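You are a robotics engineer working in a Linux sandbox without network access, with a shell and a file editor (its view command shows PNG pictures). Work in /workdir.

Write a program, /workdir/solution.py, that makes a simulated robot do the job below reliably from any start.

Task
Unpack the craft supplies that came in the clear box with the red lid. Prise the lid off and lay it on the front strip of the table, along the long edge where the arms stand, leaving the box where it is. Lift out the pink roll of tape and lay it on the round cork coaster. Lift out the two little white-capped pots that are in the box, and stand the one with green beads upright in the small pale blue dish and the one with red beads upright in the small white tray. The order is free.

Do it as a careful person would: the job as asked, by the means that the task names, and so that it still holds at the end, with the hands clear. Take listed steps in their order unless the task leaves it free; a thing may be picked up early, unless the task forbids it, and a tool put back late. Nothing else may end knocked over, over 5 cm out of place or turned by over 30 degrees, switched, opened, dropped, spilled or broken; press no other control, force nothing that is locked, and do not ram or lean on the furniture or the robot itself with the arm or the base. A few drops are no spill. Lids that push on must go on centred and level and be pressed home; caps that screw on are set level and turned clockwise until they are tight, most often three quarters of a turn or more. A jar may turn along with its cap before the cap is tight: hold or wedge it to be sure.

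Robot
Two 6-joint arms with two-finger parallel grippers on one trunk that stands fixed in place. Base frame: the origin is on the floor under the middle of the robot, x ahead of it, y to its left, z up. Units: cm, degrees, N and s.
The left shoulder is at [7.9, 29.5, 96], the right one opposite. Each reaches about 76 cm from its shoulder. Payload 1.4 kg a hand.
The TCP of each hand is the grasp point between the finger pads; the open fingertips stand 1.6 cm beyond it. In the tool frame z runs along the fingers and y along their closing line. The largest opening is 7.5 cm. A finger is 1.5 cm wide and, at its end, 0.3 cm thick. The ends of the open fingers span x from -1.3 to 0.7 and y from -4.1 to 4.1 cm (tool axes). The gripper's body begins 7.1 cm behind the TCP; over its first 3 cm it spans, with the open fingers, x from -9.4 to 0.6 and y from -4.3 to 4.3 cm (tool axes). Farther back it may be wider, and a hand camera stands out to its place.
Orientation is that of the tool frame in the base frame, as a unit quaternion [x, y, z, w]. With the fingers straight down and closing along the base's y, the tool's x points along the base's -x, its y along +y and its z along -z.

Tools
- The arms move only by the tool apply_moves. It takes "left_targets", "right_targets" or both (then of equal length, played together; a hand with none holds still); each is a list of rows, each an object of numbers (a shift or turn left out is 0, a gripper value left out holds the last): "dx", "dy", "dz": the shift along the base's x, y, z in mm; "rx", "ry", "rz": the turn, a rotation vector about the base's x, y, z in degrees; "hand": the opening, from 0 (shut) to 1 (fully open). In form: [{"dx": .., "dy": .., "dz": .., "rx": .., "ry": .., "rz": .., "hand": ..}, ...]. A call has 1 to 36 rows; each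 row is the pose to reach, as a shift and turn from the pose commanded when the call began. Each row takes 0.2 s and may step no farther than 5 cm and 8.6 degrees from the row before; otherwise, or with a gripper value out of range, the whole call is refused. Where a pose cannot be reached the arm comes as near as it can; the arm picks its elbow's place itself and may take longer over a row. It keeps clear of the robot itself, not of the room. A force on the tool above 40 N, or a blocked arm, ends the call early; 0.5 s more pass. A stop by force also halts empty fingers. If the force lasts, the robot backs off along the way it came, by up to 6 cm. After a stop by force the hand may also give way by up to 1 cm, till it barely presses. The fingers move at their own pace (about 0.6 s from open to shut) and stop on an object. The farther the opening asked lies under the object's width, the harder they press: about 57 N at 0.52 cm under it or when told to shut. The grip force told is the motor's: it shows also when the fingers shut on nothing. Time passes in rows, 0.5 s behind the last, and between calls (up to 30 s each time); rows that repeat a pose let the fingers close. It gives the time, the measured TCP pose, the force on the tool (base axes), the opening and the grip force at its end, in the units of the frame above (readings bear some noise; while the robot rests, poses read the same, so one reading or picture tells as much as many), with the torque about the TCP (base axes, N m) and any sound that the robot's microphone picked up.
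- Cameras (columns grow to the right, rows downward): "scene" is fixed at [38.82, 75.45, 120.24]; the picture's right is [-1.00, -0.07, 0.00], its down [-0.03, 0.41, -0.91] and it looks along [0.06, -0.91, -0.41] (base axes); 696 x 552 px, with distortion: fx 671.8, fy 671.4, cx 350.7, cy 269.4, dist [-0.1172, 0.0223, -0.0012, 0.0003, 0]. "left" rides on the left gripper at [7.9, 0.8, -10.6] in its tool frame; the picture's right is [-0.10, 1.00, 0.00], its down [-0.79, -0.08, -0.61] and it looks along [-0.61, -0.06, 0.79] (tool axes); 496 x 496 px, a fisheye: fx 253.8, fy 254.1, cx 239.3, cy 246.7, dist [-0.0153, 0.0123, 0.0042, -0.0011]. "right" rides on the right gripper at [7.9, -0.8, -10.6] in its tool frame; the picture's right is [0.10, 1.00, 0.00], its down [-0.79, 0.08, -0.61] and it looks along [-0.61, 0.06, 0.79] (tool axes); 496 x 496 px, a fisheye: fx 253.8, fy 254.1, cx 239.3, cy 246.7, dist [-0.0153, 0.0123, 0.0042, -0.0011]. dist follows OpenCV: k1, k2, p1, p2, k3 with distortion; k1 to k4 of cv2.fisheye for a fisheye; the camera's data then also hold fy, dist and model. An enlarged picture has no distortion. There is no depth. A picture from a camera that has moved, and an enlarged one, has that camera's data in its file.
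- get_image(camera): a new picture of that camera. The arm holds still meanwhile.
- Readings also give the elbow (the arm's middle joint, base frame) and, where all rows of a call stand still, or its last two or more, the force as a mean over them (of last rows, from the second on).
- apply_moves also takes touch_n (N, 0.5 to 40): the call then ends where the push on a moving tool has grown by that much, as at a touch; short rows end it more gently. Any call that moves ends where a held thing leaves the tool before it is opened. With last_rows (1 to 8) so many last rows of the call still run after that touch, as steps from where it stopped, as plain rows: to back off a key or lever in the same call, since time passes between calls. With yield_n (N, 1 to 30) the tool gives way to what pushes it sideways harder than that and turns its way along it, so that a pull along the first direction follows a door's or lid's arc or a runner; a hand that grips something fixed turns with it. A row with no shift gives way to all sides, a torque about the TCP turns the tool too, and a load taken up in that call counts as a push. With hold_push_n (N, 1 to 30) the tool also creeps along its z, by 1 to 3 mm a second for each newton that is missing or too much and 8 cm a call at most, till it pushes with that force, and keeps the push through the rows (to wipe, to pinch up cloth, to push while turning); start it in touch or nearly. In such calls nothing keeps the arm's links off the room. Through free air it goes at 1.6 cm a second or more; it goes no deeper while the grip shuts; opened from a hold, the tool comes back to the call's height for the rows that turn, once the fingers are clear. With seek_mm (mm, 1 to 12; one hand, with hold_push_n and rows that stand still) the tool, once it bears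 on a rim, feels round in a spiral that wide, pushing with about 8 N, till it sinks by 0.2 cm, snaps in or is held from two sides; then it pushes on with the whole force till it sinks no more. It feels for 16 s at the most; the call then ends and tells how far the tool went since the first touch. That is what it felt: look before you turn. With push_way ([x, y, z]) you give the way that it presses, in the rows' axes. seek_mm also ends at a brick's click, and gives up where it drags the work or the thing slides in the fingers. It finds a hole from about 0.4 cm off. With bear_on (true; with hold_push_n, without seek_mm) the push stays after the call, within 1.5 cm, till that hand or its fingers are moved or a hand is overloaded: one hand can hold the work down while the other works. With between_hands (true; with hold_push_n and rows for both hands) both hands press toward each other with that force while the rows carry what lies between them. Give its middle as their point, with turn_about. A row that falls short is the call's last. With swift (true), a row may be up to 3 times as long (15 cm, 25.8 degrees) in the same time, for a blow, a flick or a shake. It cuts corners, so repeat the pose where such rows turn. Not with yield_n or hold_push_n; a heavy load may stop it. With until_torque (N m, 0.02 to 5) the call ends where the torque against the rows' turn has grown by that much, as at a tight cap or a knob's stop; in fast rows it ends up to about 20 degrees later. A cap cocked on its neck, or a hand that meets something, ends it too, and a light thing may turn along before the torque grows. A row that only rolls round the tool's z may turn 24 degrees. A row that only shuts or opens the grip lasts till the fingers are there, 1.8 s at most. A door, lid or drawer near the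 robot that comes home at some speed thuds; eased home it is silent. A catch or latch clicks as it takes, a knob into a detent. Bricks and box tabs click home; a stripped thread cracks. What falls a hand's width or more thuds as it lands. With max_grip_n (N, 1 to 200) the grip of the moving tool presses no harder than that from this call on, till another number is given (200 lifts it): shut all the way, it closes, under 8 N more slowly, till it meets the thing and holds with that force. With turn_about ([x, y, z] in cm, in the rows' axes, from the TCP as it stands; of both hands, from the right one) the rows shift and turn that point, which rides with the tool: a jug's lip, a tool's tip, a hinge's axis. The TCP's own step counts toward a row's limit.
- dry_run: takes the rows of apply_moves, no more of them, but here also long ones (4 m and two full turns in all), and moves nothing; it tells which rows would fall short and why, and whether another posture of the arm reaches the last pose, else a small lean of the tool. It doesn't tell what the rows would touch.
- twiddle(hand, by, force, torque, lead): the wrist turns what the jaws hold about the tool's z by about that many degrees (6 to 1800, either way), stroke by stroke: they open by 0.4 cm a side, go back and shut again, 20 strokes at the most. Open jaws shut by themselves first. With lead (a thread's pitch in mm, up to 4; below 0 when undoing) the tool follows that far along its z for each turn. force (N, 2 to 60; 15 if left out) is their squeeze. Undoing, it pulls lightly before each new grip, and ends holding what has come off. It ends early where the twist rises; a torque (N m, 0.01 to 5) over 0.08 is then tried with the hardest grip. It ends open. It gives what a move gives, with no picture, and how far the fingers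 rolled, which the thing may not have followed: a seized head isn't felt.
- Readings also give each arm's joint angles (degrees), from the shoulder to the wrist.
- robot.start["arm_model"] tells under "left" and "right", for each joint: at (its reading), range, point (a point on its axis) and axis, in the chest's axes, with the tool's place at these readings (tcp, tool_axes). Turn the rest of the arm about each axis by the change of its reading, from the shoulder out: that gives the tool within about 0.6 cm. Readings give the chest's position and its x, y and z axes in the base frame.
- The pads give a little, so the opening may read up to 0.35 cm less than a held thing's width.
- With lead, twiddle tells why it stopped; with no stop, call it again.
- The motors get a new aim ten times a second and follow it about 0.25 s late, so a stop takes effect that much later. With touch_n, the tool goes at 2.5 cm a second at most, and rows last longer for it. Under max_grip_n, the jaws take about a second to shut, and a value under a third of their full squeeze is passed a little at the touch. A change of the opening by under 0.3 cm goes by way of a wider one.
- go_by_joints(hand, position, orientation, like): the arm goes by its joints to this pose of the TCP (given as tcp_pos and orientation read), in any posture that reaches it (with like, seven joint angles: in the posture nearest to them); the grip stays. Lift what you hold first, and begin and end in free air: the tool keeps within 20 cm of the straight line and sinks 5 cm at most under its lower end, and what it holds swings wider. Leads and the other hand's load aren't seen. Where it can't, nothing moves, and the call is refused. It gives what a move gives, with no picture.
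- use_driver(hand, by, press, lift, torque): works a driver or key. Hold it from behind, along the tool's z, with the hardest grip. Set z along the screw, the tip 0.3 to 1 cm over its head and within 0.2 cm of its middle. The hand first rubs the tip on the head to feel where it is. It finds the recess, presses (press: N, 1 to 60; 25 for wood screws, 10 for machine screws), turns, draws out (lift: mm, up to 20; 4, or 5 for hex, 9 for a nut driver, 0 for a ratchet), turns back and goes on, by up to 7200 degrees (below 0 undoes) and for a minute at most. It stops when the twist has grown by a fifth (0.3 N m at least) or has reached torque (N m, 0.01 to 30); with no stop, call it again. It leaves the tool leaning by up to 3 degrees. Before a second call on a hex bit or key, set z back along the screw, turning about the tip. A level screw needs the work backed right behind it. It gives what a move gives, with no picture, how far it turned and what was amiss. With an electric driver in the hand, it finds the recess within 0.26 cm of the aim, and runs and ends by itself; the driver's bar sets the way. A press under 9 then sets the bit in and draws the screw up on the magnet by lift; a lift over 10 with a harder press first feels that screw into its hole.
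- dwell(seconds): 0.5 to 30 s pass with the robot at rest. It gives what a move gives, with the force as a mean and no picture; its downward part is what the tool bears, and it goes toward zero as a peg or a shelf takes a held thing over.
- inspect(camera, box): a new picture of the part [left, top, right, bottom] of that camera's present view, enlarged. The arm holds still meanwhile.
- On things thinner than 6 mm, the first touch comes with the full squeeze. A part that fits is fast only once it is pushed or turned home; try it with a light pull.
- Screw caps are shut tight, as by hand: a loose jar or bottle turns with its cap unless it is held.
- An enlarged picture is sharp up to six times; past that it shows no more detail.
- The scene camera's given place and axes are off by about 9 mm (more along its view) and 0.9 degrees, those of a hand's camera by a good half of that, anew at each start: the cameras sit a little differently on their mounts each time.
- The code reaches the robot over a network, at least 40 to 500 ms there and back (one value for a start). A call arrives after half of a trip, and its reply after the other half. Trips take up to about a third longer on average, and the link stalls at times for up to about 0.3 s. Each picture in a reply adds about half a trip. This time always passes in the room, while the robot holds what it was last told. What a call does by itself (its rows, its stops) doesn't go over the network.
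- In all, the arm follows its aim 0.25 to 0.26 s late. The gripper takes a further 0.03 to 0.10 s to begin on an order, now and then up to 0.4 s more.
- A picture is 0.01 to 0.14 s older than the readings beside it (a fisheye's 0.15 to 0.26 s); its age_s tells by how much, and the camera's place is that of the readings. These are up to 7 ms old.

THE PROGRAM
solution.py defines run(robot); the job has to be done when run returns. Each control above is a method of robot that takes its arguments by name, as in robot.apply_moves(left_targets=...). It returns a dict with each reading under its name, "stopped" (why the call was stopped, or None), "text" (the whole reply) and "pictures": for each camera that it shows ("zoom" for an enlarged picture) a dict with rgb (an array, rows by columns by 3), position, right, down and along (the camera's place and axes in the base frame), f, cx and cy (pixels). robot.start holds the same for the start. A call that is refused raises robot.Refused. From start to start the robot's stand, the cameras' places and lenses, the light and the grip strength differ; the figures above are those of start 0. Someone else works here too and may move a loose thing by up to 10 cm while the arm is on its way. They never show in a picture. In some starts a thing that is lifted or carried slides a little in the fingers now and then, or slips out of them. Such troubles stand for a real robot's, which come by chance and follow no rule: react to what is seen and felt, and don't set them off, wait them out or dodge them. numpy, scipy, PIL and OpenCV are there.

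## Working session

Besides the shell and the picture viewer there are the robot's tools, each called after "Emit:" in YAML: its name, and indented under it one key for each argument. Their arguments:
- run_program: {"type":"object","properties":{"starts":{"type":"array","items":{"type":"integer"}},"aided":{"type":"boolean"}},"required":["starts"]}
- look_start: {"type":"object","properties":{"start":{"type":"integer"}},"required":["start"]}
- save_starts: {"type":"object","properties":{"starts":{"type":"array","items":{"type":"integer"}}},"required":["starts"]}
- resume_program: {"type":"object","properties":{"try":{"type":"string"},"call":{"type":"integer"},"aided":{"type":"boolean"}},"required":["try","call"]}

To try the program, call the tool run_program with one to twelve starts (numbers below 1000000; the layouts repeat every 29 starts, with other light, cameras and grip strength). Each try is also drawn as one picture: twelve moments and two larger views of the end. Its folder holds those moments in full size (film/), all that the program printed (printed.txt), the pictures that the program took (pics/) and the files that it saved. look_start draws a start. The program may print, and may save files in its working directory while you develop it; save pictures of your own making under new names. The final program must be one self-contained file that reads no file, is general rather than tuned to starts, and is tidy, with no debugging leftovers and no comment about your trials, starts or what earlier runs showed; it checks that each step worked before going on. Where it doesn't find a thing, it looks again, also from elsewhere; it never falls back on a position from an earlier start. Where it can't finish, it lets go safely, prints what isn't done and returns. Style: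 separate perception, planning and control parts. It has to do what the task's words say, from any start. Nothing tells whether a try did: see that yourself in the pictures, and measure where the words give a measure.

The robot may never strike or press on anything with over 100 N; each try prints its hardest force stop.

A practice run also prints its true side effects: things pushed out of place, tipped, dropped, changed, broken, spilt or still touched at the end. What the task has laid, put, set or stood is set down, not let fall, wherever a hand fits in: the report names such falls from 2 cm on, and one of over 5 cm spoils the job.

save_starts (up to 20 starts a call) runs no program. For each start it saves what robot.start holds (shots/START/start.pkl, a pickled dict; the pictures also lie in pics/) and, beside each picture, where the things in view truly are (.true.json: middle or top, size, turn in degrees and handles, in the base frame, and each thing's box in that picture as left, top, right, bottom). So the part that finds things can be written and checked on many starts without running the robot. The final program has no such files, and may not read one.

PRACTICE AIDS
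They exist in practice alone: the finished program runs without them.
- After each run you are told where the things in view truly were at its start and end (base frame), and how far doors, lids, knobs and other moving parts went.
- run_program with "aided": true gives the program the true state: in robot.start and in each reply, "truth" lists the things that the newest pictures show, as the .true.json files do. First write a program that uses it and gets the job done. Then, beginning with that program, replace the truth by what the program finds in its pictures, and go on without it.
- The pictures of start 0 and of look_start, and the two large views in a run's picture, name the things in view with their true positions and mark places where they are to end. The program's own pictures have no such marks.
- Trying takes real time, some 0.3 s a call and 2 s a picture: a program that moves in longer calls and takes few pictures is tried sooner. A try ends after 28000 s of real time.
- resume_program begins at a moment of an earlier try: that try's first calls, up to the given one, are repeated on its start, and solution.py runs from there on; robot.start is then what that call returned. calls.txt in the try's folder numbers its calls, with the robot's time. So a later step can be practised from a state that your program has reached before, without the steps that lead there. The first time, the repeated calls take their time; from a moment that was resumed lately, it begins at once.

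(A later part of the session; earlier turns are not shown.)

Emit:
run_program:
  starts: [10,11,12,13,15,18]
  aided: true

```text
start 10: the program ran to its end; ended at 210 s after 145 calls; force stops 0; side effects: none; picture: runs/024_start10/film.png
truly, at the start (base frame, cm): food box middle [36.0, 2.0, 77.0], turned 0.0 degrees; roll of washi tape middle [31.5, 2.0, 75.1], turned -90.0 degrees; round cork coaster middle [48.0, -10.0, 74.2], turned -90.0 degrees; pot of green drills middle [36.2, 2.0, 76.6], turned -90.0 degrees; small glazed dish middle [50.2, 2.2, 74.8], turned -90.0 degrees; pot of red drills middle [40.8, 2.0, 76.6], turned -90.0 degrees; white drill tray middle [52.0, 13.5, 74.5], turned -96.0 degrees; lid middle [36.0, 2.0, 79.9], turned 0.0 degrees; pink drill pen middle [47.0, 12.5, 74.6], turned -87.0 degrees; multi-placer of the pink drill pen middle [47.3, 6.5, 74.4], turned -87.0 degrees; lid of the clear wax pot middle [49.8, 24.0, 75.4], turned -90.0 degrees; piece of pink wax middle [49.8, 24.0, 74.8], turned -40.0 degrees; clear wax pot middle [49.8, 24.0, 74.7], turned -90.0 degrees; blue drill pen middle [48.5, -30.0, 74.6], turned -102.0 degrees; lid of the clear wax pot middle [51.5, 28.5, 75.4], turned -90.0 degrees; piece of pink wax middle [51.5, 28.5, 74.8], turned -65.0 degrees
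truly, at the end (base frame, cm): food box middle [36.0, 2.0, 77.0], turned 3.0 degrees; roll of washi tape middle [47.8, -10.0, 75.2], turned -165.0 degrees; round cork coaster middle [48.1, -9.9, 74.2], turned -89.0 degrees; pot of green drills middle [50.3, 1.8, 76.6], turned -100.0 degrees; small glazed dish middle [50.2, 2.2, 74.8], turned -90.0 degrees; pot of red drills middle [52.2, 13.1, 76.5], turned -113.0 degrees; white drill tray middle [52.0, 13.5, 74.5], turned -96.0 degrees; lid middle [26.7, 21.5, 75.3], turned -90.0 degrees; multi-placer of the blue drill pen middle [47.2, -35.9, 74.4], turned -102.0 degrees; blue drill pen middle [48.5, -30.0, 74.6], turned -102.0 degrees; lid of the clear wax pot middle [49.8, 24.0, 75.4], turned -90.0 degrees; lid of the clear wax pot middle [51.5, 28.5, 75.4], turned -90.0 degrees; piece of pink wax middle [49.8, 24.0, 74.8], turned -40.0 degrees; clear wax pot middle [49.8, 24.0, 74.7], turned -90.0 degrees; piece of pink wax middle [51.5, 28.5, 74.8], turned -65.0 degrees; clear wax pot middle [51.5, 28.5, 74.7], turned -90.0 degrees
truly, parts that move: upper arm of the tweezers turns from 0 (shut) to 3 (open) degrees: -0 at the start, -0 to -0 on the way, -0 at the end
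A step failed: the fingers met something on their way down to the red
All is done.

start 11: the program ran to its end; ended at 166 s after 136 calls; force stops 0; side effects: none; picture: runs/024_start11/film.png
truly, at the start (base frame, cm): food box middle [41.0, 2.0, 77.0], turned 0.0 degrees; roll of washi tape middle [36.5, 2.0, 75.1], turned -90.0 degrees; round cork coaster middle [53.0, -10.0, 74.2], turned -90.0 degrees; pot of green drills middle [41.2, 2.0, 76.6], turned -90.0 degrees; small glazed dish middle [55.2, 2.2, 74.8], turned -90.0 degrees; pot of red drills middle [45.8, 2.0, 76.6], turned -90.0 degrees; white drill tray middle [57.0, 13.5, 74.5], turned -96.0 degrees; lid middle [41.0, 2.0, 79.9], turned 0.0 degrees; pink drill pen middle [52.0, 12.5, 74.6], turned -87.0 degrees; lid of the clear wax pot middle [54.8, 24.0, 75.4], turned -90.0 degrees; piece of pink wax middle [54.8, 24.0, 74.8], turned -40.0 degrees; clear wax pot middle [54.8, 24.0, 74.7], turned -90.0 degrees; lid of the clear wax pot middle [56.5, 28.5, 75.4], turned -90.0 degrees; piece of pink wax middle [56.5, 28.5, 74.8], turned -65.0 degrees; clear wax pot middle [56.5, 28.5, 74.7], turned -90.0 degrees; blue drill pen middle [53.5, -30.0, 74.6], turned -102.0 degrees
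truly, at the end (base frame, cm): food box middle [40.6, 1.9, 77.0], turned -1.0 degrees; roll of washi tape middle [53.1, -9.9, 75.2], turned -160.0 degrees; round cork coaster middle [52.9, -9.8, 74.2], turned -90.0 degrees; pot of green drills middle [55.4, 1.8, 76.6], turned -79.0 degrees; small glazed dish middle [55.2, 2.2, 74.8], turned -90.0 degrees; pot of red drills middle [57.5, 13.3, 76.5], turned -110.0 degrees; white drill tray middle [57.0, 13.5, 74.5], turned -96.0 degrees; lid middle [30.3, 22.6, 75.3], turned -89.0 degrees; multi-placer of the blue drill pen middle [52.2, -35.9, 74.4], turned -102.0 degrees; blue drill pen middle [53.5, -30.0, 74.6], turned -102.0 degrees; lid of the clear wax pot middle [54.8, 24.0, 75.4], turned -90.0 degrees; piece of pink wax middle [54.8, 24.0, 74.8], turned -40.0 degrees; clear wax pot middle [54.8, 24.0, 74.7], turned -90.0 degrees; lid of the clear wax pot middle [56.5, 28.5, 75.4], turned -90.0 degrees; red flat-backed gem middle [53.7, -39.3, 74.4], turned -90.0 degrees; piece of pink wax middle [56.5, 28.5, 74.8], turned -65.0 degrees
truly, parts that move: upper arm of the tweezers turns from 0 (shut) to 3 (open) degrees: -0 at the start, -0 to -0 on the way, -0 at the end
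All is done.

start 12: the program ran to its end; ended at 214 s after 166 calls; force stops 0; side effects: none; picture: runs/024_start12/film.png
truly, at the start (base frame, cm): food box middle [46.0, 7.0, 77.0], turned 0.0 degrees; roll of washi tape middle [41.5, 7.0, 75.1], turned -90.0 degrees; round cork coaster middle [58.0, -5.0, 74.2], turned -90.0 degrees; pot of green drills middle [46.2, 7.0, 76.6], turned -90.0 degrees; small glazed dish middle [60.2, 7.2, 74.8], turned -90.0 degrees; pot of red drills middle [50.8, 7.0, 76.6], turned -90.0 degrees; white drill tray middle [62.0, 18.5, 74.5], turned -96.0 degrees; lid middle [46.0, 7.0, 79.9], turned 0.0 degrees; pink drill pen middle [57.0, 17.5, 74.6], turned -87.0 degrees; multi-placer of the pink drill pen middle [57.3, 11.5, 74.4], turned -87.0 degrees; lid of the clear wax pot middle [59.8, 29.0, 75.4], turned -90.0 degrees; piece of pink wax middle [59.8, 29.0, 74.8], turned -40.0 degrees; clear wax pot middle [59.8, 29.0, 74.7], turned -90.0 degrees; lid of the clear wax pot middle [61.5, 33.5, 75.4], turned -90.0 degrees; blue drill pen middle [58.5, -25.0, 74.6], turned -102.0 degrees; piece of pink wax middle [61.5, 33.5, 74.8], turned -65.0 degrees
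truly, at the end (base frame, cm): food box middle [46.3, 7.1, 77.0], turned -1.0 degrees; roll of washi tape middle [56.9, -5.2, 75.2], turned -169.0 degrees; round cork coaster middle [58.0, -5.0, 74.2], turned -90.0 degrees; pot of green drills middle [60.9, 7.1, 76.6], turned -115.0 degrees; small glazed dish middle [60.2, 7.2, 74.8], turned -90.0 degrees; pot of red drills middle [62.6, 18.4, 76.5], turned -104.0 degrees; white drill tray middle [62.0, 18.5, 74.5], turned -96.0 degrees; lid middle [37.5, 25.5, 75.3], turned -90.0 degrees; multi-placer of the blue drill pen middle [57.2, -30.9, 74.4], turned -102.0 degrees; blue flat-backed gem middle [59.1, -37.0, 74.4], turned -90.0 degrees; blue drill pen middle [58.5, -25.0, 74.6], turned -102.0 degrees; lid of the clear wax pot middle [59.8, 29.0, 75.4], turned -90.0 degrees; yellow flat-backed gem middle [59.4, -39.7, 74.4], turned -90.0 degrees; green drill tray middle [60.0, -37.0, 74.5], turned -82.0 degrees; piece of pink wax middle [59.8, 29.0, 74.8], turned -40.0 degrees; clear wax pot middle [59.8, 29.0, 74.7], turned -90.0 degrees
truly, parts that move: upper arm of the tweezers turns from 0 (shut) to 3 (open) degrees: -0 at the start, -0 to -0 on the way, -0 at the end
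A step failed: no way to reach the tray
All is done.

start 13: the program ran to its end; ended at 165 s after 122 calls; force stops 0; side effects: none; picture: runs/024_start13/film.png
truly, at the start (base frame, cm): food box middle [36.0, -3.0, 77.0], turned 0.0 degrees; roll of washi tape middle [31.5, -3.0, 75.1], turned -90.0 degrees; round cork coaster middle [48.0, -15.0, 74.2], turned -90.0 degrees; pot of green drills middle [36.2, -3.0, 76.6], turned -90.0 degrees; small glazed dish middle [50.2, -2.8, 74.8], turned -90.0 degrees; pot of red drills middle [40.8, -3.0, 76.6], turned -90.0 degrees; white drill tray middle [52.0, 8.5, 74.5], turned -96.0 degrees; lid middle [36.0, -3.0, 79.9], turned 0.0 degrees; pink drill pen middle [47.0, 7.5, 74.6], turned -87.0 degrees; multi-placer of the pink drill pen middle [47.3, 1.5, 74.4], turned -87.0 degrees; lid of the clear wax pot middle [49.8, 19.0, 75.4], turned -90.0 degrees; piece of pink wax middle [49.8, 19.0, 74.8], turned -40.0 degrees; clear wax pot middle [49.8, 19.0, 74.7], turned -90.0 degrees; lid of the clear wax pot middle [51.5, 23.5, 75.4], turned -90.0 degrees; piece of pink wax middle [51.5, 23.5, 74.8], turned -65.0 degrees; clear wax pot middle [51.5, 23.5, 74.7], turned -90.0 degrees
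truly, at the end (base frame, cm): food box middle [36.1, -3.4, 77.0], turned 0.0 degrees; roll of washi tape middle [48.0, -14.9, 75.2], turned -161.0 degrees; round cork coaster middle [48.0, -15.0, 74.2], turned -90.0 degrees; pot of green drills middle [50.5, -3.2, 76.6], turned -86.0 degrees; small glazed dish middle [50.2, -2.8, 74.8], turned -90.0 degrees; pot of red drills middle [52.7, 8.3, 76.5], turned -107.0 degrees; white drill tray middle [52.0, 8.5, 74.5], turned -96.0 degrees; lid middle [25.8, -23.0, 75.3], turned 90.0 degrees; blue drill pen middle [48.5, -35.0, 74.6], turned -102.0 degrees; multi-placer of the blue drill pen middle [47.2, -40.9, 74.4], turned -102.0 degrees; lid of the clear wax pot middle [51.5, 23.5, 75.4], turned -90.0 degrees; lid of the clear wax pot middle [49.8, 19.0, 75.4], turned -90.0 degrees; piece of pink wax middle [51.5, 23.5, 74.8], turned -65.0 degrees; clear wax pot middle [51.5, 23.5, 74.7], turned -90.0 degrees; piece of pink wax middle [49.8, 19.0, 74.8], turned -40.0 degrees; cream drawstring pouch middle [54.8, 32.8, 75.3]
truly, parts that move: upper arm of the tweezers turns from 0 (shut) to 3 (open) degrees: -0 at the start, -0 to -0 on the way, -0 at the end
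All is done.

start 15: the program ran to its end; ended at 185 s after 132 calls; force stops 0; side effects: none; picture: runs/024_start15/film.png
truly, at the start (base frame, cm): food box middle [41.0, -3.0, 77.0], turned 0.0 degrees; roll of washi tape middle [36.5, -3.0, 75.1], turned -90.0 degrees; round cork coaster middle [53.0, -15.0, 74.2], turned -90.0 degrees; pot of green drills middle [41.2, -3.0, 76.6], turned -90.0 degrees; small glazed dish middle [55.2, -2.8, 74.8], turned -90.0 degrees; pot of red drills middle [45.8, -3.0, 76.6], turned -90.0 degrees; white drill tray middle [57.0, 8.5, 74.5], turned -96.0 degrees; lid middle [41.0, -3.0, 79.9], turned 0.0 degrees; pink drill pen middle [52.0, 7.5, 74.6], turned -87.0 degrees; lid of the clear wax pot middle [54.8, 19.0, 75.4], turned -90.0 degrees; piece of pink wax middle [54.8, 19.0, 74.8], turned -40.0 degrees; clear wax pot middle [54.8, 19.0, 74.7], turned -90.0 degrees; lid of the clear wax pot middle [56.5, 23.5, 75.4], turned -90.0 degrees; piece of pink wax middle [56.5, 23.5, 74.8], turned -65.0 degrees; clear wax pot middle [56.5, 23.5, 74.7], turned -90.0 degrees; blue drill pen middle [53.5, -35.0, 74.6], turned -102.0 degrees
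truly, at the end (base frame, cm): food box middle [40.5, -2.9, 77.0], turned 1.0 degrees; roll of washi tape middle [52.9, -14.8, 75.2], turned -164.0 degrees; round cork coaster middle [53.0, -15.0, 74.2], turned -90.0 degrees; pot of green drills middle [55.4, -2.8, 76.6], turned -117.0 degrees; small glazed dish middle [55.2, -2.8, 74.8], turned -90.0 degrees; pot of red drills middle [57.2, 8.4, 76.5], turned -127.0 degrees; white drill tray middle [57.2, 8.5, 74.5], turned -96.0 degrees; lid middle [31.1, -22.3, 75.3], turned 92.0 degrees; blue drill pen middle [53.5, -35.0, 74.6], turned -102.0 degrees; lid of the clear wax pot middle [56.5, 23.5, 75.4], turned -90.0 degrees; lid of the clear wax pot middle [54.8, 19.0, 75.4], turned -90.0 degrees; piece of pink wax middle [56.5, 23.5, 74.8], turned -65.0 degrees; clear wax pot middle [56.5, 23.5, 74.7], turned -90.0 degrees; piece of pink wax middle [54.8, 19.0, 74.8], turned -40.0 degrees; clear wax pot middle [54.8, 19.0, 74.7], turned -90.0 degrees; cream drawstring pouch middle [59.8, 32.8, 75.3]
truly, parts that move: upper arm of the tweezers turns from 0 (shut) to 3 (open) degrees: -0 at the start, -0 to -0 on the way, -0 at the end
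All is done.

start 18: the program ran to its end; ended at 212 s after 133 calls; force stops 0; side effects: none; picture: runs/024_start18/film.png
truly, at the start (base frame, cm): food box middle [46.0, 7.0, 77.0], turned 0.0 degrees; roll of washi tape middle [41.5, 7.0, 75.1], turned -90.0 degrees; round cork coaster middle [58.0, -5.0, 74.2], turned -90.0 degrees; pot of green drills middle [46.2, 7.0, 76.6], turned -90.0 degrees; small glazed dish middle [60.2, 7.2, 74.8], turned -90.0 degrees; pot of red drills middle [50.8, 7.0, 76.6], turned -90.0 degrees; white drill tray middle [62.0, 18.5, 74.5], turned -96.0 degrees; lid middle [46.0, 7.0, 79.9], turned 0.0 degrees; pink drill pen middle [57.0, 17.5, 74.6], turned -87.0 degrees; lid of the clear wax pot middle [59.8, 29.0, 75.4], turned -90.0 degrees; piece of pink wax middle [59.8, 29.0, 74.8], turned -40.0 degrees; clear wax pot middle [59.8, 29.0, 74.7], turned -90.0 degrees; lid of the clear wax pot middle [61.5, 33.5, 75.4], turned -90.0 degrees; piece of pink wax middle [61.5, 33.5, 74.8], turned -65.0 degrees; clear wax pot middle [61.5, 33.5, 74.7], turned -90.0 degrees; blue drill pen middle [58.5, -25.0, 74.6], turned -102.0 degrees
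truly, at the end (base frame, cm): food box middle [45.6, 6.6, 77.0], turned 0.0 degrees; roll of washi tape middle [58.1, -4.9, 75.2], turned -160.0 degrees; round cork coaster middle [58.0, -4.8, 74.2], turned -90.0 degrees; pot of green drills middle [60.4, 6.9, 76.6], turned -112.0 degrees; small glazed dish middle [60.2, 7.2, 74.8], turned -90.0 degrees; pot of red drills middle [62.5, 18.6, 76.5], turned -100.0 degrees; white drill tray middle [62.0, 18.5, 74.5], turned -96.0 degrees; lid middle [37.0, 26.4, 75.3], turned -90.0 degrees; multi-placer of the blue drill pen middle [57.2, -30.9, 74.4], turned -102.0 degrees; blue drill pen middle [58.5, -25.0, 74.6], turned -102.0 degrees; blue flat-backed gem middle [59.1, -37.0, 74.4], turned -90.0 degrees; lid of the clear wax pot middle [59.8, 29.0, 75.4], turned -90.0 degrees; yellow flat-backed gem middle [59.4, -39.7, 74.4], turned -90.0 degrees; green drill tray middle [60.0, -37.0, 74.5], turned -82.0 degrees; piece of pink wax middle [59.8, 29.0, 74.8], turned -40.0 degrees; clear wax pot middle [59.8, 29.0, 74.7], turned -90.0 degrees
truly, parts that move: upper arm of the tweezers turns from 0 (shut) to 3 (open) degrees: -0 at the start, -0 to -0 on the way, -0 at the end
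All is done.
```

```bash
cd /workdir && ls && wc -l src/*.py && cat dev/build.sh && cat src/1_base.py src/2_see.py
```

```text
dev
mont.py
pics
runs
shots
solution.py
src
start0
  131 src/1_base.py
  233 src/2_see.py
   60 src/2b_table.py
  247 src/2c_things.py
  199 src/3_ctl.py
  158 src/4_plan.py
  469 src/5_job.py
 1497 total
cd /workdir; cat src/[0-9]*.py > dev/main.py
"""Unpack the craft box: prise off its lid, then set out the two bead pots and the roll of tape.

The file has five parts: geometry, perception, control, planning and the job itself.
Lengths are in cm, angles in degrees and forces in N, all in the robot's base frame.
"""
import re
from contextlib import suppress
from copy import copy
from dataclasses import dataclass, replace

import cv2
import numpy as np
from scipy.ndimage import gaussian_filter1d
from scipy.optimize import least_squares
from scipy.spatial.transform import Rotation

# ======================================================================================
# Geometry, and the shapes of the gripper and of the things
# ======================================================================================

UP = np.array([0.0, 0.0, 1.0])


def unit(v):
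    v = np.asarray(v, float)
    return v / (np.linalg.norm(v, axis=-1, keepdims=True) + 1e-12)


def turn(rotvec):
    return Rotation.from_rotvec(np.radians(rotvec)).as_matrix()


def rotvec(matrix):
    return np.degrees(Rotation.from_matrix(matrix).as_rotvec())


def yawed(angle):
    return turn([0, 0, angle])


def heading(v):
    return float(np.degrees(np.arctan2(v[1], v[0])))


def wrap(angle, period=360):
    return (angle + period / 2) % period - period / 2


def apart(a, b):
    """Distance between two points, seen from above."""
    return float(np.hypot(a[0] - b[0], a[1] - b[1]))


class Pose:
    """A rigid frame; `@` chains frames or carries points out of the frame."""

    def __init__(self, p=(0, 0, 0), R=np.eye(3)):
        self.p, self.R = np.array(p, float), R

    def __matmul__(self, other):
        if isinstance(other, Pose):
            return Pose(self.p + self.R @ other.p, self.R @ other.R)
        return np.asarray(other, float) @ self.R.T + self.p

    def inv(self):
        return Pose(-self.R.T @ self.p, self.R.T)

    def raised(self, dz):
        return Pose(self.p + dz * UP, self.R)

    def toward(self, other, share):
        return Pose(self.p + share * (other.p - self.p),
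                    turn(share * rotvec(other.R @ self.R.T)) @ self.R)

    def steps_to(self, other, step, angle):
        need = max(np.linalg.norm(other.p - self.p) / step,
                   np.linalg.norm(rotvec(other.R @ self.R.T)) / angle)
        return max(1, int(np.ceil(need)))

    @property
    def yaw(self):
        return heading(self.R[:, 0])


def rounded_rect(half_x, half_y, radius, z, per_corner=8):
    """Anticlockwise points on the corners of a level rounded rectangle."""
    points = []
    for k, (sx, sy) in enumerate([(1, 1), (-1, 1), (-1, -1), (1, -1)]):
        t = np.linspace(0, np.pi / 2, per_corner) + k * np.pi / 2
        points.append(np.c_[sx * (half_x - radius) + radius * np.cos(t),
                            sy * (half_y - radius) + radius * np.sin(t), np.full(per_corner, z)])
    return np.vstack(points)


def circle(radius, z, count=48):
    t = np.linspace(0, 2 * np.pi, count, endpoint=False)
    return np.c_[radius * np.cos(t), radius * np.sin(t), np.full(count, z)]


def along(corners, step):
    """Evenly spread points of a polyline, and its direction at each."""
    points, ways = [], []
    for a, b in zip(corners, corners[1:]):
        count = max(1, round(np.linalg.norm(b - a) / step))
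        points.append(a + (b - a) * ((np.arange(count) + 0.5) / count)[:, None])
        ways.append(np.tile(unit(b - a), (count, 1)))
    return np.vstack(points), np.vstack(ways)


# The gripper, in its tool frame.
FULL_OPENING = 7.5
TIP = np.array([0.0, 0.0, 1.6])
FINGER_OUTLINE = np.array([          # as the hand's camera sees it; y counts from the pad
    [0.89, 2.06, -5], [0.89, 1.15, -2.8], [0.89, 0.63, -1.6], [0.89, 0.32, 0], [0.61, 0.27, 1.6],
    [0.61, 0, 1.6], [-0.47, 0, 1.6], [-1.85, 0, 0], [-3.11, 0, -2], [-4.45, 0, -4]])

# The lid, about its middle, with x along it: its body and the two tabs at its ends.
LID_HALF = np.array([8.48, 4.9, 0.83])
LID_PARTS = [np.vstack([rounded_rect(8.48, 4.9, 2.95, -0.83), rounded_rect(8.48, 4.9, 2.95, 0.73),
                        rounded_rect(8.35, 4.77, 2.82, 0.83)])]
LID_PARTS += [np.array([[end * x, y, z] for x in (8.37, 8.62) for y in (-2.5, 2.5) for z in (-1.74, 0.38)])
              for end in (1, -1)]
LID_RIM, LID_RIM_WIDTH = 4.33, 1.15  # the middle of the raised rim along the long sides
LID_RECESS = 0.55                    # the floor inside that rim
LID_SEATED, LID_LOOSE, LID_LYING = 5.95, 6.1, 1.3     # heights of its middle over the table

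# The box and the small things, with heights over what they stand on.
BOX_HEIGHT, BOX_FLOOR = 6.1, 0.4
BOX_WALL = 4.15                      # half the outer width just under the lid
POT_RADIUS, CAP_RADIUS, POT_HEIGHT, CAP_HEIGHT = 1.35, 1.55, 4.7, 0.9
TAPE_RADIUS, TAPE_HOLE, TAPE_HEIGHT = 2.2, 1.45, 1.5


# ======================================================================================
# Perception
# ======================================================================================

class View:
    """A picture with its camera. `fix` moves the camera from its given to its estimated place."""

    def __init__(self, picture, fix=Pose()):
        self.rgb = np.asarray(picture["rgb"], np.float32)
        axes = np.array([picture["right"], picture["down"], picture["along"]], float).T
        self.pose = fix @ Pose(picture["position"], Rotation.from_matrix(axes).as_matrix())
        self.focal = np.array([picture["f"], picture.get("fy", picture["f"])], float)
        self.centre = np.array([picture["cx"], picture["cy"]], float)
        self.fisheye = picture.get("model") == "fisheye"
        self.dist = np.array(picture.get("dist", np.zeros(5)), float)
        self.clear = np.ones(self.rgb.shape[:2], np.uint8)
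        self.tones = {}

    def tone(self, shape):
        if shape not in self.tones:
            self.tones[shape] = shape.tone(self.rgb, 0.9)
        return self.tones[shape]

    @property
    def eye(self):
        return self.pose.p

    def project(self, points):
        c = (np.asarray(points, float) - self.eye) @ self.pose.R
        if self.fisheye:
            r = np.hypot(c[..., :1], c[..., 1:2]) + 1e-12
            t = np.arctan2(r, c[..., 2:])
            xy = c[..., :2] * t * np.polyval(np.r_[self.dist[::-1], 1], t * t) / r
        else:
            k1, k2, p1, p2, k3 = self.dist
            x, y = np.moveaxis(np.clip(c[..., :2] / np.maximum(c[..., 2:], 1e-3), -1.2, 1.2), -1, 0)
            rr = x * x + y * y
            grow = 1 + rr * (k1 + rr * (k2 + rr * k3))
            xy = np.stack([x * grow + 2 * p1 * x * y + p2 * (rr + 2 * x * x),
                           y * grow + 2 * p2 * x * y + p1 * (rr + 2 * y * y)], -1)
        return xy * self.focal + self.centre

    def rays(self, pixels):
        xy = (np.asarray(pixels, float) - self.centre) / self.focal
        if self.fisheye:
            t = r = np.linalg.norm(xy, axis=1) + 1e-12
            for _ in range(6):
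                t = r / np.polyval(np.r_[self.dist[::-1], 1], t * t)
            c = np.c_[xy * (np.sin(t) / r)[:, None], np.cos(t)]
        else:
            c = unit(np.c_[cv2.undistortPoints(xy[:, None], np.eye(3), self.dist)[:, 0], np.ones(len(xy))])
        return c @ self.pose.R.T

    def on_plane(self, pixels, z):
        rays = self.rays(pixels)
        return self.eye + rays * ((z - self.eye[2]) / np.minimum(rays[:, 2], -1e-3))[:, None]

    def edge(self, points, ways):
        """Pixels of a contour and their outward normals; it runs anticlockwise to the eye."""
        pixels = self.project(points)
        way = unit(self.project(points + 0.02 * ways) - pixels)
        return pixels, np.stack([-way[..., 1], way[..., 0]], -1)

    def shows(self, pixels):
        return sample(self.clear, pixels, cv2.BORDER_CONSTANT) > 0.99

    def hide(self, points):
        """Mark whatever lies behind the hull of these points as telling nothing."""
        cv2.fillConvexPoly(self.clear, cv2.convexHull(self.project(points).round().astype(np.int32)), 0)

    def hide_gripper(self, tool, opening):
        """Mark the gripper, and the dark corners of the fisheye, as telling nothing."""
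        self.clear[:] = 0
        cv2.circle(self.clear, tuple(int(c) for c in self.centre), int(1.06 * self.focal[0]), 1, -1)
        shapes = [np.array([[0.6, y, z] for y, z in ((-8, -6), (8, -6), (8, -10), (-8, -10))]) + [[-6, 0, 0]]]
        for side in (1, -1):
            finger = np.vstack([FINGER_OUTLINE, [[-7, 0, -7], [-7, 4, -8], [0.9, 3.5, -7.5]]])
            shapes.append((finger + [0, opening / 2, 0]) * [1, side, 1])
        for shape in shapes:
            outline = self.project(tool @ along(np.vstack([shape, shape[:1]]), 0.3)[0]).round().astype(np.int32)
            cv2.fillPoly(self.clear, [outline], 0)
            cv2.polylines(self.clear, [outline], True, 0, 5)
        self.clear[int(self.project(tool @ [-6, 0, -6])[1]):] = 0


def sample(image, pixels, border=cv2.BORDER_REPLICATE):
    pixels = np.asarray(pixels, np.float32)
    grid = pixels.reshape(-1 if pixels.ndim < 3 else len(pixels), 1 if pixels.ndim < 3 else -1, 2)
    values = cv2.remap(image.astype(np.float32), grid, None, cv2.INTER_LINEAR, borderMode=border)
    return values.reshape(pixels.shape[:-1] + image.shape[2:])


def blur(image, sigma):
    return cv2.GaussianBlur(image, (0, 0), sigma)


def strongest(image, pixels, normals, reach, rim=False):
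    """Along each normal, where the image falls most steeply (or peaks most sharply), and how much."""
    offsets = np.arange(-reach - 1, reach + 1.01, 0.5)
    profile = sample(image, pixels[:, None] + normals[:, None] * offsets[:, None])
    response = profile[:, 2:-2] - (profile[:, :-4] + profile[:, 4:]) / 2 if rim else profile[:, 1:-3] - profile[:, 3:-1]
    k = np.clip(response.argmax(1), 1, response.shape[1] - 2)
    before, peak, after = (response[np.arange(len(k)), k + d] for d in (-1, 0, 1))
    fine = np.clip(0.5 * (before - after) / np.minimum(before - 2 * peak + after, -1e-9), -1, 1)
    return pixels + normals * (offsets[k + 2] + 0.5 * fine)[:, None], peak


def fit_camera_mount(picture, tool, opening):
    """How the hand's camera truly sits, from where it sees its own fingers.

    Returns the correction in the tool frame and the fit's error in pixels.
    """
    view = View(picture, tool.inv())
    parts = [along(((FINGER_OUTLINE + [0, opening / 2, 0]) * [1, side, 1])[::side], 0.25) for side in (1, -1)]
    points, ways = (np.vstack(part) for part in zip(*parts))
    given = view.pose
    image = blur(view.rgb[..., 0], 0.8)

    def seen_with(x):
        view.pose = Pose(given.p + x[:3], turn(x[3:]) @ given.R)
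        return view.edge(points, ways)

    pixels, normals = seen_with(np.zeros(6))
    shifts = np.mgrid[-28:29:2, -28:29:2].reshape(2, -1).T
    level = np.log(blur(image, 1.5) + 10)
    contrast = sample(level, pixels + 3 * normals + shifts[:, None]) - sample(level, pixels - 3 * normals + shifts[:, None])
    rough = pixels + shifts[np.clip(contrast, -0.4, 0.4).mean(1).argmax()]
    x = least_squares(lambda x: np.r_[0.2 * (seen_with(x)[0] - rough).ravel(), x / 0.3], np.zeros(6)).x
    for reach in (8, 6, 4, 3, 2):
        pixels, normals = seen_with(x)
        found, _ = strongest(-image, pixels, normals, reach)
        fit = least_squares(lambda x: np.r_[((seen_with(x)[0] - found) * normals).sum(1) / 0.6, x / 0.35],
                            x, loss="soft_l1")
        x = fit.x
    seen_with(x)
    return view.pose @ given.inv(), 0.6 * float(np.median(np.abs(fit.fun[:-6])))


# ---- The lid -------------------------------------------------------------------------

def red_patches(view):
    """Masks of the larger red patches, largest first."""
    rgb = blur(view.rgb, 0.7)
    r, g, b = np.moveaxis(rgb, -1, 0)
    red = (r - g - np.abs(g - b)) / (r + g + b + 30) > 0.12
    _, labels, stats, _ = cv2.connectedComponentsWithStats(red.astype(np.uint8))
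    return [labels == k for k in 1 + np.argsort(-stats[1:, cv2.CC_STAT_AREA])[:4]
            if stats[k, cv2.CC_STAT_AREA] > 500]


def free_outline(view, mask, count=250, reach=3.0):
    """Sub-pixel points of a red patch's outline, where it lies before a lighter ground."""
    contour = max(cv2.findContours(mask.astype(np.uint8), cv2.RETR_EXTERNAL, cv2.CHAIN_APPROX_NONE)[0], key=len)
    contour = gaussian_filter1d(contour[:, 0].astype(float), 1.5, axis=0, mode="wrap")
    way = unit(np.roll(contour, -2, 0) - np.roll(contour, 2, 0))
    every = max(1, len(contour) // count)
    pixels, normals = contour[::every], np.c_[-way[:, 1], way[:, 0]][::every]
    offsets = np.linspace(-reach, reach, 25)
    profile = sample(view.rgb, pixels[:, None] + normals[:, None] * offsets[:, None])
    inner, outer = profile[:, :3].mean(1), profile[:, -3:].mean(1)
    step = outer - inner
    crossed = ((profile - inner[:, None]) * step[:, None]).sum(2) / ((step * step).sum(1) + 1e-6)[:, None]
    pixels = pixels + normals * (reach * 25 / 24 * (1 - 2 * np.clip(crossed, 0, 1).mean(1)))[:, None]
    lighter = outer.sum(1) > 0.95 * inner.sum(1)
    neutral = (outer[:, 0] - outer[:, 1]) / (outer.sum(1) + 30) < 0.08
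    return pixels[lighter & neutral & view.shows(pixels)]


def outside_hull(points, corners):
    hull = corners[cv2.convexHull(corners.astype(np.float32), returnPoints=False)[:, 0]]
    sides = np.roll(hull, -1, 0) - hull
    normals = unit(np.c_[sides[:, 1], -sides[:, 0]])
    return (points @ normals.T - (hull * normals).sum(1)).max(1)


def fit_lid(view, pixels, guess, spread, lean):
    """The lid's pose from its outline, and the share of the outline that this pose explains."""
    rays = view.rays(pixels)
    ahead = unit(rays.mean(0))
    across = unit(np.cross(view.pose.R[:, 1], ahead))
    axes = np.c_[across, np.cross(ahead, across), ahead]
    rays = rays @ axes
    flat, to_pixels = rays[:, :2] / rays[:, 2:], np.abs(rays[:, 2]) ** 1.5 * view.focal[0]
    outermost = outside_hull(flat, flat) * to_pixels > -5        # glare may have eaten into the patch
    flat, to_pixels = flat[outermost], to_pixels[outermost]

    def pose(x):
        return Pose(guess.p + x[:3], turn(x[3:]) @ guess.R)

    def misses(x):
        parts = [(pose(x) @ part - view.eye) @ axes for part in LID_PARTS]
        gaps = np.min([outside_hull(flat, c[:, :2] / np.maximum(c[:, 2:], 0.5)) for c in parts], 0)
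        return np.r_[gaps * to_pixels, x[:3] / spread, x[3:] / lean]

    x = np.zeros(6)
    for loss, scale in (("soft_l1", 5), ("cauchy", 0.7)):
        x = least_squares(misses, x, loss=loss, f_scale=scale, x_scale=[1, 1, 1, 5, 5, 5], max_nfev=40).x
    return pose(x), float(np.mean(np.abs(misses(x)[:-6]) < 1.0))


def find_lid(view, height, near=None, sure=False):
    """The lid's pose in this view, or None. `near` is where it was last seen;
    `sure` says that the camera's place has already been corrected in this posture."""
    spread, lean = (0.7, 1.5) if sure else (2.0, 4.0)
    for mask in red_patches(view):
        pixels = free_outline(view, mask)
        if len(pixels) < 60:
            continue
        guesses = [] if near is None else [near]
        top = view.on_plane(np.argwhere(mask)[::7, ::-1], height + LID_HALF[2] / 2)
        middle, size, angle = cv2.minAreaRect(top[:, :2].astype(np.float32))
        if 9 < max(size) < 32:
            yaw = wrap(angle + (90 if size[1] > size[0] else 0), 180)
            guesses.append(Pose([*middle, height], yawed(yaw)))
        for guess in guesses:
            pose, explained = fit_lid(view, pixels, guess, spread if guess is near else 2.0, lean)
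            spans = np.ptp(pixels, axis=0).max() > 0.6 * np.ptp(view.project(pose @ LID_PARTS[0]), axis=0).max()
            if explained > 0.7 and spans and abs(pose.p[2] - height) < 4 and pose.R[2, 2] > 0.97:
                return pose
    return None


def find_lid_below(view, ceiling):
    """The lid's pose when its height is not known yet, or None."""
    for height in ceiling - np.arange(5, 45, 5):
        lid = find_lid(view, height)
        if lid:
            for _ in range(2):
                lid = find_lid(view, lid.p[2], lid) or lid
            return lid
    return None
```

```bash
cd /workdir && cat src/2b_table.py src/2c_things.py
```

```text
# ---- The table -----------------------------------------------------------------------

class Overhead:
    """A view redrawn to scale as if from straight above, for things at one height.
    Rows run along x and columns along y."""

    def __init__(self, view, centre, half, z, cell):
        self.cell, self.z = cell, z
        self.xs, self.ys = (c + np.arange(-h, h, cell) for c, h in zip(centre[:2], np.broadcast_to(half, 2)))
        self.points = np.stack([*np.meshgrid(self.xs, self.ys, indexing="ij"),
                                np.full((len(self.xs), len(self.ys)), z)], -1)
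        pixels = view.project(self.points)
        self.rgb, self.shown = sample(view.rgb, pixels), view.shows(pixels)

    def pixels(self, points):
        return (np.asarray(points)[..., 1::-1] - [self.ys[0], self.xs[0]]) / self.cell


def chroma(rgb):
    return rgb / (rgb.sum(-1, keepdims=True) + 1e-3)


def table_colour(view, near, z):
    """The table's colour in this view: that of the lighter half of what lies round a place."""
    above = Overhead(view, near, 14, z, 0.4)
    rgb = above.rgb[above.shown] if above.shown.any() else view.rgb.reshape(-1, 3)
    return np.median(rgb[rgb.sum(1) >= np.median(rgb.sum(1))], axis=0)


def bare_table(above, colour):
    """Where an overhead picture shows nothing but the table, lit or shaded."""
    rgb = cv2.medianBlur(above.rgb, 5) / colour
    return (np.abs(chroma(rgb) - 1 / 3).sum(-1) < 0.07) & (rgb.mean(-1) > 0.4)


def find_front_edge(view, box, z):
    """A frame on the table's near edge, abreast of the box and with x into the table, or None."""
    above = Overhead(view, box - [16, 0, 0], (24, 36), z, 0.2)
    bare = bare_table(above, table_colour(view, box, z))
    evidence = np.where(above.shown, bare - 0.5, 0).astype(np.float32)
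    depths, offsets = np.arange(-34, -4, 0.2), np.arange(-34, 34, 0.5)
    best, edge = 0.3, None
    for angle in np.arange(-15, 15.1, 1.0):
        lines = Pose(box, yawed(angle)) @ np.stack(np.broadcast_arrays(depths[:, None], offsets, 0), -1)
        profile = sample(evidence, above.pixels(lines), cv2.BORDER_CONSTANT).mean(1)
        rise = np.convolve(profile, np.r_[np.ones(8), -np.ones(8)] / 8, "same")
        if rise.max() > best:
            best = rise.max()
            edge = Pose([*box[:2], z], yawed(angle)) @ Pose([depths[rise.argmax()] - 0.1, 0, 0])
    return edge


def is_bare(view, spot, half):
    """Whether the view shows a rectangle of the table to be free."""
    above = Overhead(view, spot.p, max(half) + 3, spot.p[2], 0.2)
    inside = (np.abs((spot.inv() @ above.points)[..., :2]) < half).all(-1)
    taken = ~bare_table(above, table_colour(view, spot.p, spot.p[2])) & above.shown
    return above.shown[inside].mean() > 0.7 and taken[inside].mean() < 0.01


# ---- The open box and the small things -----------------------------------------------

class Shape:
    """What a thing looks like from above.

    Across its level contours a blend of the colours' logarithms falls from the inside out, or,
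    for a thin rim, peaks. `tint` bounds its colour as the logarithms of red/green and blue/green
    against the table's. `floor` is the height at which something stands in or on it.
    """

    def __init__(self, loops, blend, tint, least=0.55, faint=0.006, rim=False, skirt=0.0, floor=None):
        step = sum(np.ptp(loop, axis=0).max() for loop in loops) / 20
        parts = [along(np.vstack([loop, loop[:1]]), step) for loop in loops]
        self.points, self.ways = (np.vstack(part) for part in zip(*parts))
        self.blend, self.tint = np.array(blend, np.float32), np.array(tint)
        self.least, self.faint, self.rim, self.skirt, self.floor = least, faint, rim, skirt, floor
        self.top, self.half = self.points[0, 2], self.points[:, :2].max(0)
        self.oblong = np.ptp(self.half) > 0.5

    def tone(self, rgb, sigma):
        return 1.7 * np.log(blur(rgb, sigma) + 90) @ self.blend

    def outline(self, view, pose):
        """Pixels and outward normals of the contours; where the side shows, its foot counts."""
        points, ways = pose @ self.points, self.ways @ pose.R.T
        facing = (np.cross(ways, UP) * (view.eye - points)).sum(1) > 0
        return view.edge(points - self.skirt * facing[:, None] * UP, ways)

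    def covers(self, pose, point, margin=0.0):
        local = np.abs(pose.inv() @ point)[:2]
        return bool((local < self.half + margin).all() if self.oblong else np.hypot(*local) < self.half[0] + margin)


GREY, NEUTRAL = np.full(3, 1 / 3), ((-0.15, -0.2), (0.15, 0.2))
POT = Shape([circle(CAP_RADIUS, POT_HEIGHT)], GREY, NEUTRAL, least=0.65)
SHAPES = {
    "box": Shape([rounded_rect(8.1, 4.5, 2.6, BOX_HEIGHT)], -GREY, NEUTRAL, least=0.55, floor=0.4),
    "coaster": Shape([circle(4.04, 0.45, 64)], (0, -0.3, -0.7), ((-0.1, -0.9), (0.4, -0.1)), skirt=0.45, floor=0.5),
    "dish": Shape([circle(4.1, 1.45, 64)], (-1.5, 0, 1.5), ((-0.4, -0.04), (-0.01, 0.4)), least=0.5, floor=0.38),
    "tray": Shape([rounded_rect(4.27, 2.34, 0.6, 1.1, 3)], GREY, NEUTRAL, least=0.6, faint=0.015, rim=True, floor=0.25),
    "tape": Shape([circle(TAPE_RADIUS, TAPE_HEIGHT), circle(TAPE_HOLE, TAPE_HEIGHT)[::-1]],
                  (0.9, -1.0, 0.5), ((0.1, 0.05), (0.9, 0.9)), least=0.45),
    "green": POT,
    "red": POT,
}
POTS = ("green", "red")
PLACES = {"red": "tray", "green": "dish", "tape": "coaster"}


class Sighting:
    """A shape's pose in a view, with the edges that bear it out."""

    def __init__(self, shape, pose):
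        self.shape, self.pose = shape, pose

    def trace(self, view, reach):
        shape = self.shape
        pixels, self.normals = shape.outline(view, self.pose)
        self.found, strength = strongest(view.tone(shape), pixels, self.normals, reach, shape.rim)
        self.shown = view.shows(pixels + 3 * self.normals) & view.shows(pixels - 3 * self.normals)
        self.valid = self.shown & (strength > shape.faint)

    def misses(self, view, pose):
        return ((self.shape.outline(view, pose)[0] - self.found) * self.normals).sum(1)[self.valid]

    def share(self, view):
        """How much of the contours lies on edges."""
        return (np.abs(self.misses(view, self.pose)) < 0.9).sum() / max(self.shown.sum(), 0.7 * len(self.shown))

    def colour(self, view):
        ring = self.shape.points[:len(self.shape.points) // 2 if self.shape is SHAPES["tape"] else None]
        pixels = view.project(self.pose @ (ring * [0.83, 0.83, 1]))
        return np.median(sample(view.rgb, pixels)[view.shows(pixels)].reshape(-1, 3), axis=0) + 1


def adjust(view, sightings, pivot, spread, known=()):
    """Fit the camera and the things' places on the table to the traced edges together.

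    The camera may shift by about `spread` and turn about `pivot`; the things are drawn toward
    their `known` poses, if any. Moves the view and the sightings, and returns the camera's fix.
    """
    start = view.pose

    def unpack(x):
        fix = Pose(pivot + x[:3], turn(x[3:6])) @ Pose(-pivot)
        return fix, [Pose(s.pose.p + [*y[:2], 0], yawed(y[2] * s.shape.oblong) @ s.pose.R)
                     for s, y in zip(sightings, x[6:].reshape(-1, 3))]

    def misses(x):
        fix, poses = unpack(x)
        view.pose = fix @ start
        edges = [tempered(s.misses(view, pose) / 0.7) for s, pose in zip(sightings, poses)]
        moved = [3 * tempered((pose.p - old.p)[:2] / 0.4) for pose, old in zip(poses, known) if old]
        return np.concatenate([*edges, *moved, 2 * x[:3] / spread, x[3:6] / 1.5, x[6:] / 20])

    x = least_squares(misses, np.zeros(6 + 3 * len(sightings)), max_nfev=10, ftol=1e-3,
                      x_scale=[1, 1, 1, 3, 3, 3] + [1, 1, 10] * len(sightings)).x
    fix, poses = unpack(x)
    view.pose = fix @ start
    for sighting, pose in zip(sightings, poses):
        sighting.pose = pose
    return fix


def tempered(misses):
    """Misses as they count in a fit: large ones count for less."""
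    return misses / (1 + misses * misses) ** 0.3


def candidates(view, shape, near, radius, turns):
    """Poses, best first, at which the picture's edges run as the shape's would."""
    cell = shape.half[0] / (20 if shape.oblong else 11)
    above = Overhead(view, near, radius + 1.4 * shape.half[0], near[2] + shape.top, cell)
    d_x, d_y = np.gradient(shape.tone(above.rgb, 1.0))
    fields = np.array([np.gradient(d_x)[0], np.gradient(d_x)[1], np.gradient(d_y)[1]] if shape.rim else [d_x, d_y])
    shown = cv2.erode(above.shown.astype(np.uint8), np.ones((5, 5)))
    fields *= shown / (np.linalg.norm(fields, axis=0) + 0.008)
    half = int(1.1 * np.linalg.norm(shape.points[:, :2], axis=1).max() / cell) + 1
    best, best_yaw = np.full(shown.shape, -1.0), np.zeros(shown.shape)
    for yaw in turns if shape.oblong else [0]:
        x, y = (np.cross(shape.ways, UP) @ yawed(yaw).T).T[:2]
        for scale in (0.94, 1.0, 1.06):
            cells = tuple((half + scale * (shape.points @ yawed(yaw).T)[:, :2] / cell).round().astype(int).T)
            score = 0
            for field, weights in zip(fields, [x * x, 2 * x * y, y * y] if shape.rim else [x, y]):
                kernel = np.zeros((2 * half + 1,) * 2, np.float32)
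                np.add.at(kernel, cells, -weights / len(weights))
                score = score + cv2.filter2D(field, -1, kernel, borderType=cv2.BORDER_CONSTANT)
            best_yaw[score > best] = yaw
            best = np.maximum(best, score)
    offset = above.points - view.eye
    steep = -offset[..., 2] > 0.6 * np.linalg.norm(offset, axis=-1)
    within = np.linalg.norm(above.points[..., :2] - near[:2], axis=-1) < radius
    peaks = np.argwhere((best == cv2.dilate(best, np.ones((9, 9)))) & (best > 0.22) & steep & within)
    return [Pose(above.points[peak] - shape.top * UP, yawed(best_yaw[peak]))
            for peak in sorted(map(tuple, peaks), key=lambda peak: -best[peak])]


def sightings_of(view, shape, poses, table, least):
    """Those of the poses at which the view has the shape's colour and contours, fitted."""
    for pose in poses:
        sighting, trial = Sighting(shape, pose), copy(view)
        tint = np.log(sighting.colour(view) / table)
        tint = tint[[0, 2]] - tint[1]
        if (tint < shape.tint[0]).any() or (tint > shape.tint[1]).any():
            continue
        for reach in (max(3, round(0.06 * np.ptp(shape.outline(view, pose)[0], axis=0).max())), 3):
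            sighting.trace(trial, reach)
            adjust(trial, [sighting], pose.p + shape.top * UP, 1.2)
        if sighting.share(trial) > least:
            middle = trial.project(sighting.pose @ (shape.top * UP))
            sighting.pose.p = view.on_plane([middle], pose.p[2] + shape.top)[0] - shape.top * UP
            yield sighting


def beads(view, foot, table):
    """How red (about 0.2 for red beads, 0 for green) and how light the inside of a pot looks."""
    facing = heading(view.eye - foot)
    side = [yawed(facing + angle) @ [1.1, 0, z] for angle in range(-60, 61, 10) for z in np.arange(0.6, 3.3, 0.2)]
    rgb = (sample(blur(view.rgb, 1.0), view.project(foot + side)) + 3) / (table + 3)
    darkest = rgb[rgb[:, 2] <= np.percentile(rgb[:, 2], 35)]
    return float(np.median(np.log(darkest[:, 0] / darkest[:, 1]))), float(np.median(darkest[:, 2]))


def body_of(name, margin=0.0):
    """Points round the foot and the top of a pot or of the tape."""
    radius, height = (CAP_RADIUS, POT_HEIGHT) if name in POTS else (TAPE_RADIUS, TAPE_HEIGHT)
    return np.vstack([circle(radius + margin, -margin, 16), circle(radius + margin, height + margin, 16)])


def likeness(first, second, points):
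    """How alike (up to 1) two pictures of one camera are, within the hull of the points."""
    covered = copy(first)
    covered.clear = first.clear.copy()
    covered.hide(points)
    patch = first.clear > covered.clear
    details = [(blur(grey, 1.5) - blur(grey, 6))[patch] for grey in (np.log(v.rgb.mean(2) + 12) for v in (first, second))]
    return float(np.corrcoef(*details)[0, 1])


class Scene:
    """The table's height and the things on it, each by the pose of its foot as last seen."""

    def __init__(self, table):
        self.table = table
        self.things = {}

    def __getitem__(self, name):
        return self.things[name]

    def colour(self, view):
        return table_colour(view, self["box"].p, self.table)

    def holder(self, point):
        """The name of what a thing at this point stands in or on, or None."""
        return next((name for name, pose in self.things.items()
                     if SHAPES[name].floor and SHAPES[name].covers(pose, point)), None)

    def floor(self, point):
        holder = self.holder(point)
        return np.array([*point[:2], self.table + (SHAPES[holder].floor if holder else 0)])

    def swap_pots(self):
        self.things["green"], self.things["red"] = self["red"], self["green"]

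    def search(self, view, name, widely, colour, taken):
        """A sighting of a thing where it was or else, if `widely`, farther off; or None."""
        shape, last = SHAPES[name], self.things.get(name)
        searches = [(last.p, 2.2 if shape is POT else 4, last.yaw + np.array([-6, 0, 6]), 0)] if last else []
        if widely:
            near = last.p if last else self["box"].p + (0 if shape.floor else SHAPES["box"].floor * UP)
            searches.append((near, 15 if last else 32 if shape.floor else 8, range(0, 180, 6), 0.08))
        for near, radius, turns, stricter in searches:
            poses = [pose for pose in candidates(view, shape, near, radius, turns)
                     if all(apart(pose.p, other) > 2.4 for other in taken)]
            for sighting in sightings_of(view, shape, poses[:5 if stricter else 2], colour, shape.least + stricter):
                if shape is not POT or not stricter or beads(view, sighting.pose.p, colour)[1] < 0.5:
                    if not shape.floor:
                        sighting.pose.p = self.floor(sighting.pose.p)
                    return sighting
        return None

    def update(self, view, pivot, wanted, held=None):
        """Take in a view. All things in it serve to correct its camera, but only the wanted ones
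        are searched for widely. Returns the camera's fix and the names of what was seen."""
        colour, fix, seen = self.colour(view), Pose(), {}
        for group in (("coaster", "dish", "tray", "tape"), POTS):
            count = len(seen)
            for name in sorted(set(group) - {held}, key=lambda name: (name in wanted, name)):
                taken = [seen[other].pose.p for other in POTS if name in POTS and other in seen]
                sighting = self.search(view, name, name in wanted, colour, taken)
                if sighting:
                    seen[name] = sighting
            if len(seen) > count:
                for reach in (4, 3):
                    fix = adjust(view, list(seen.values()), pivot, 0.4, [self.things.get(name) for name in seen]) @ fix
                    for sighting in seen.values():
                        sighting.trace(view, reach)
        shifted = [apart(s.pose.p, self[name].p) > 1.5 for name, s in seen.items()
                   if name in self.things and name in PLACES and self.holder(self[name].p) == "box"]
        if shifted and all(shifted):
            box = self.search(view, "box", True, colour, [])
            self.things["box"] = box.pose if box else self["box"]
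        self.things.update({name: sighting.pose for name, sighting in seen.items()})
        return fix, set(seen)
```

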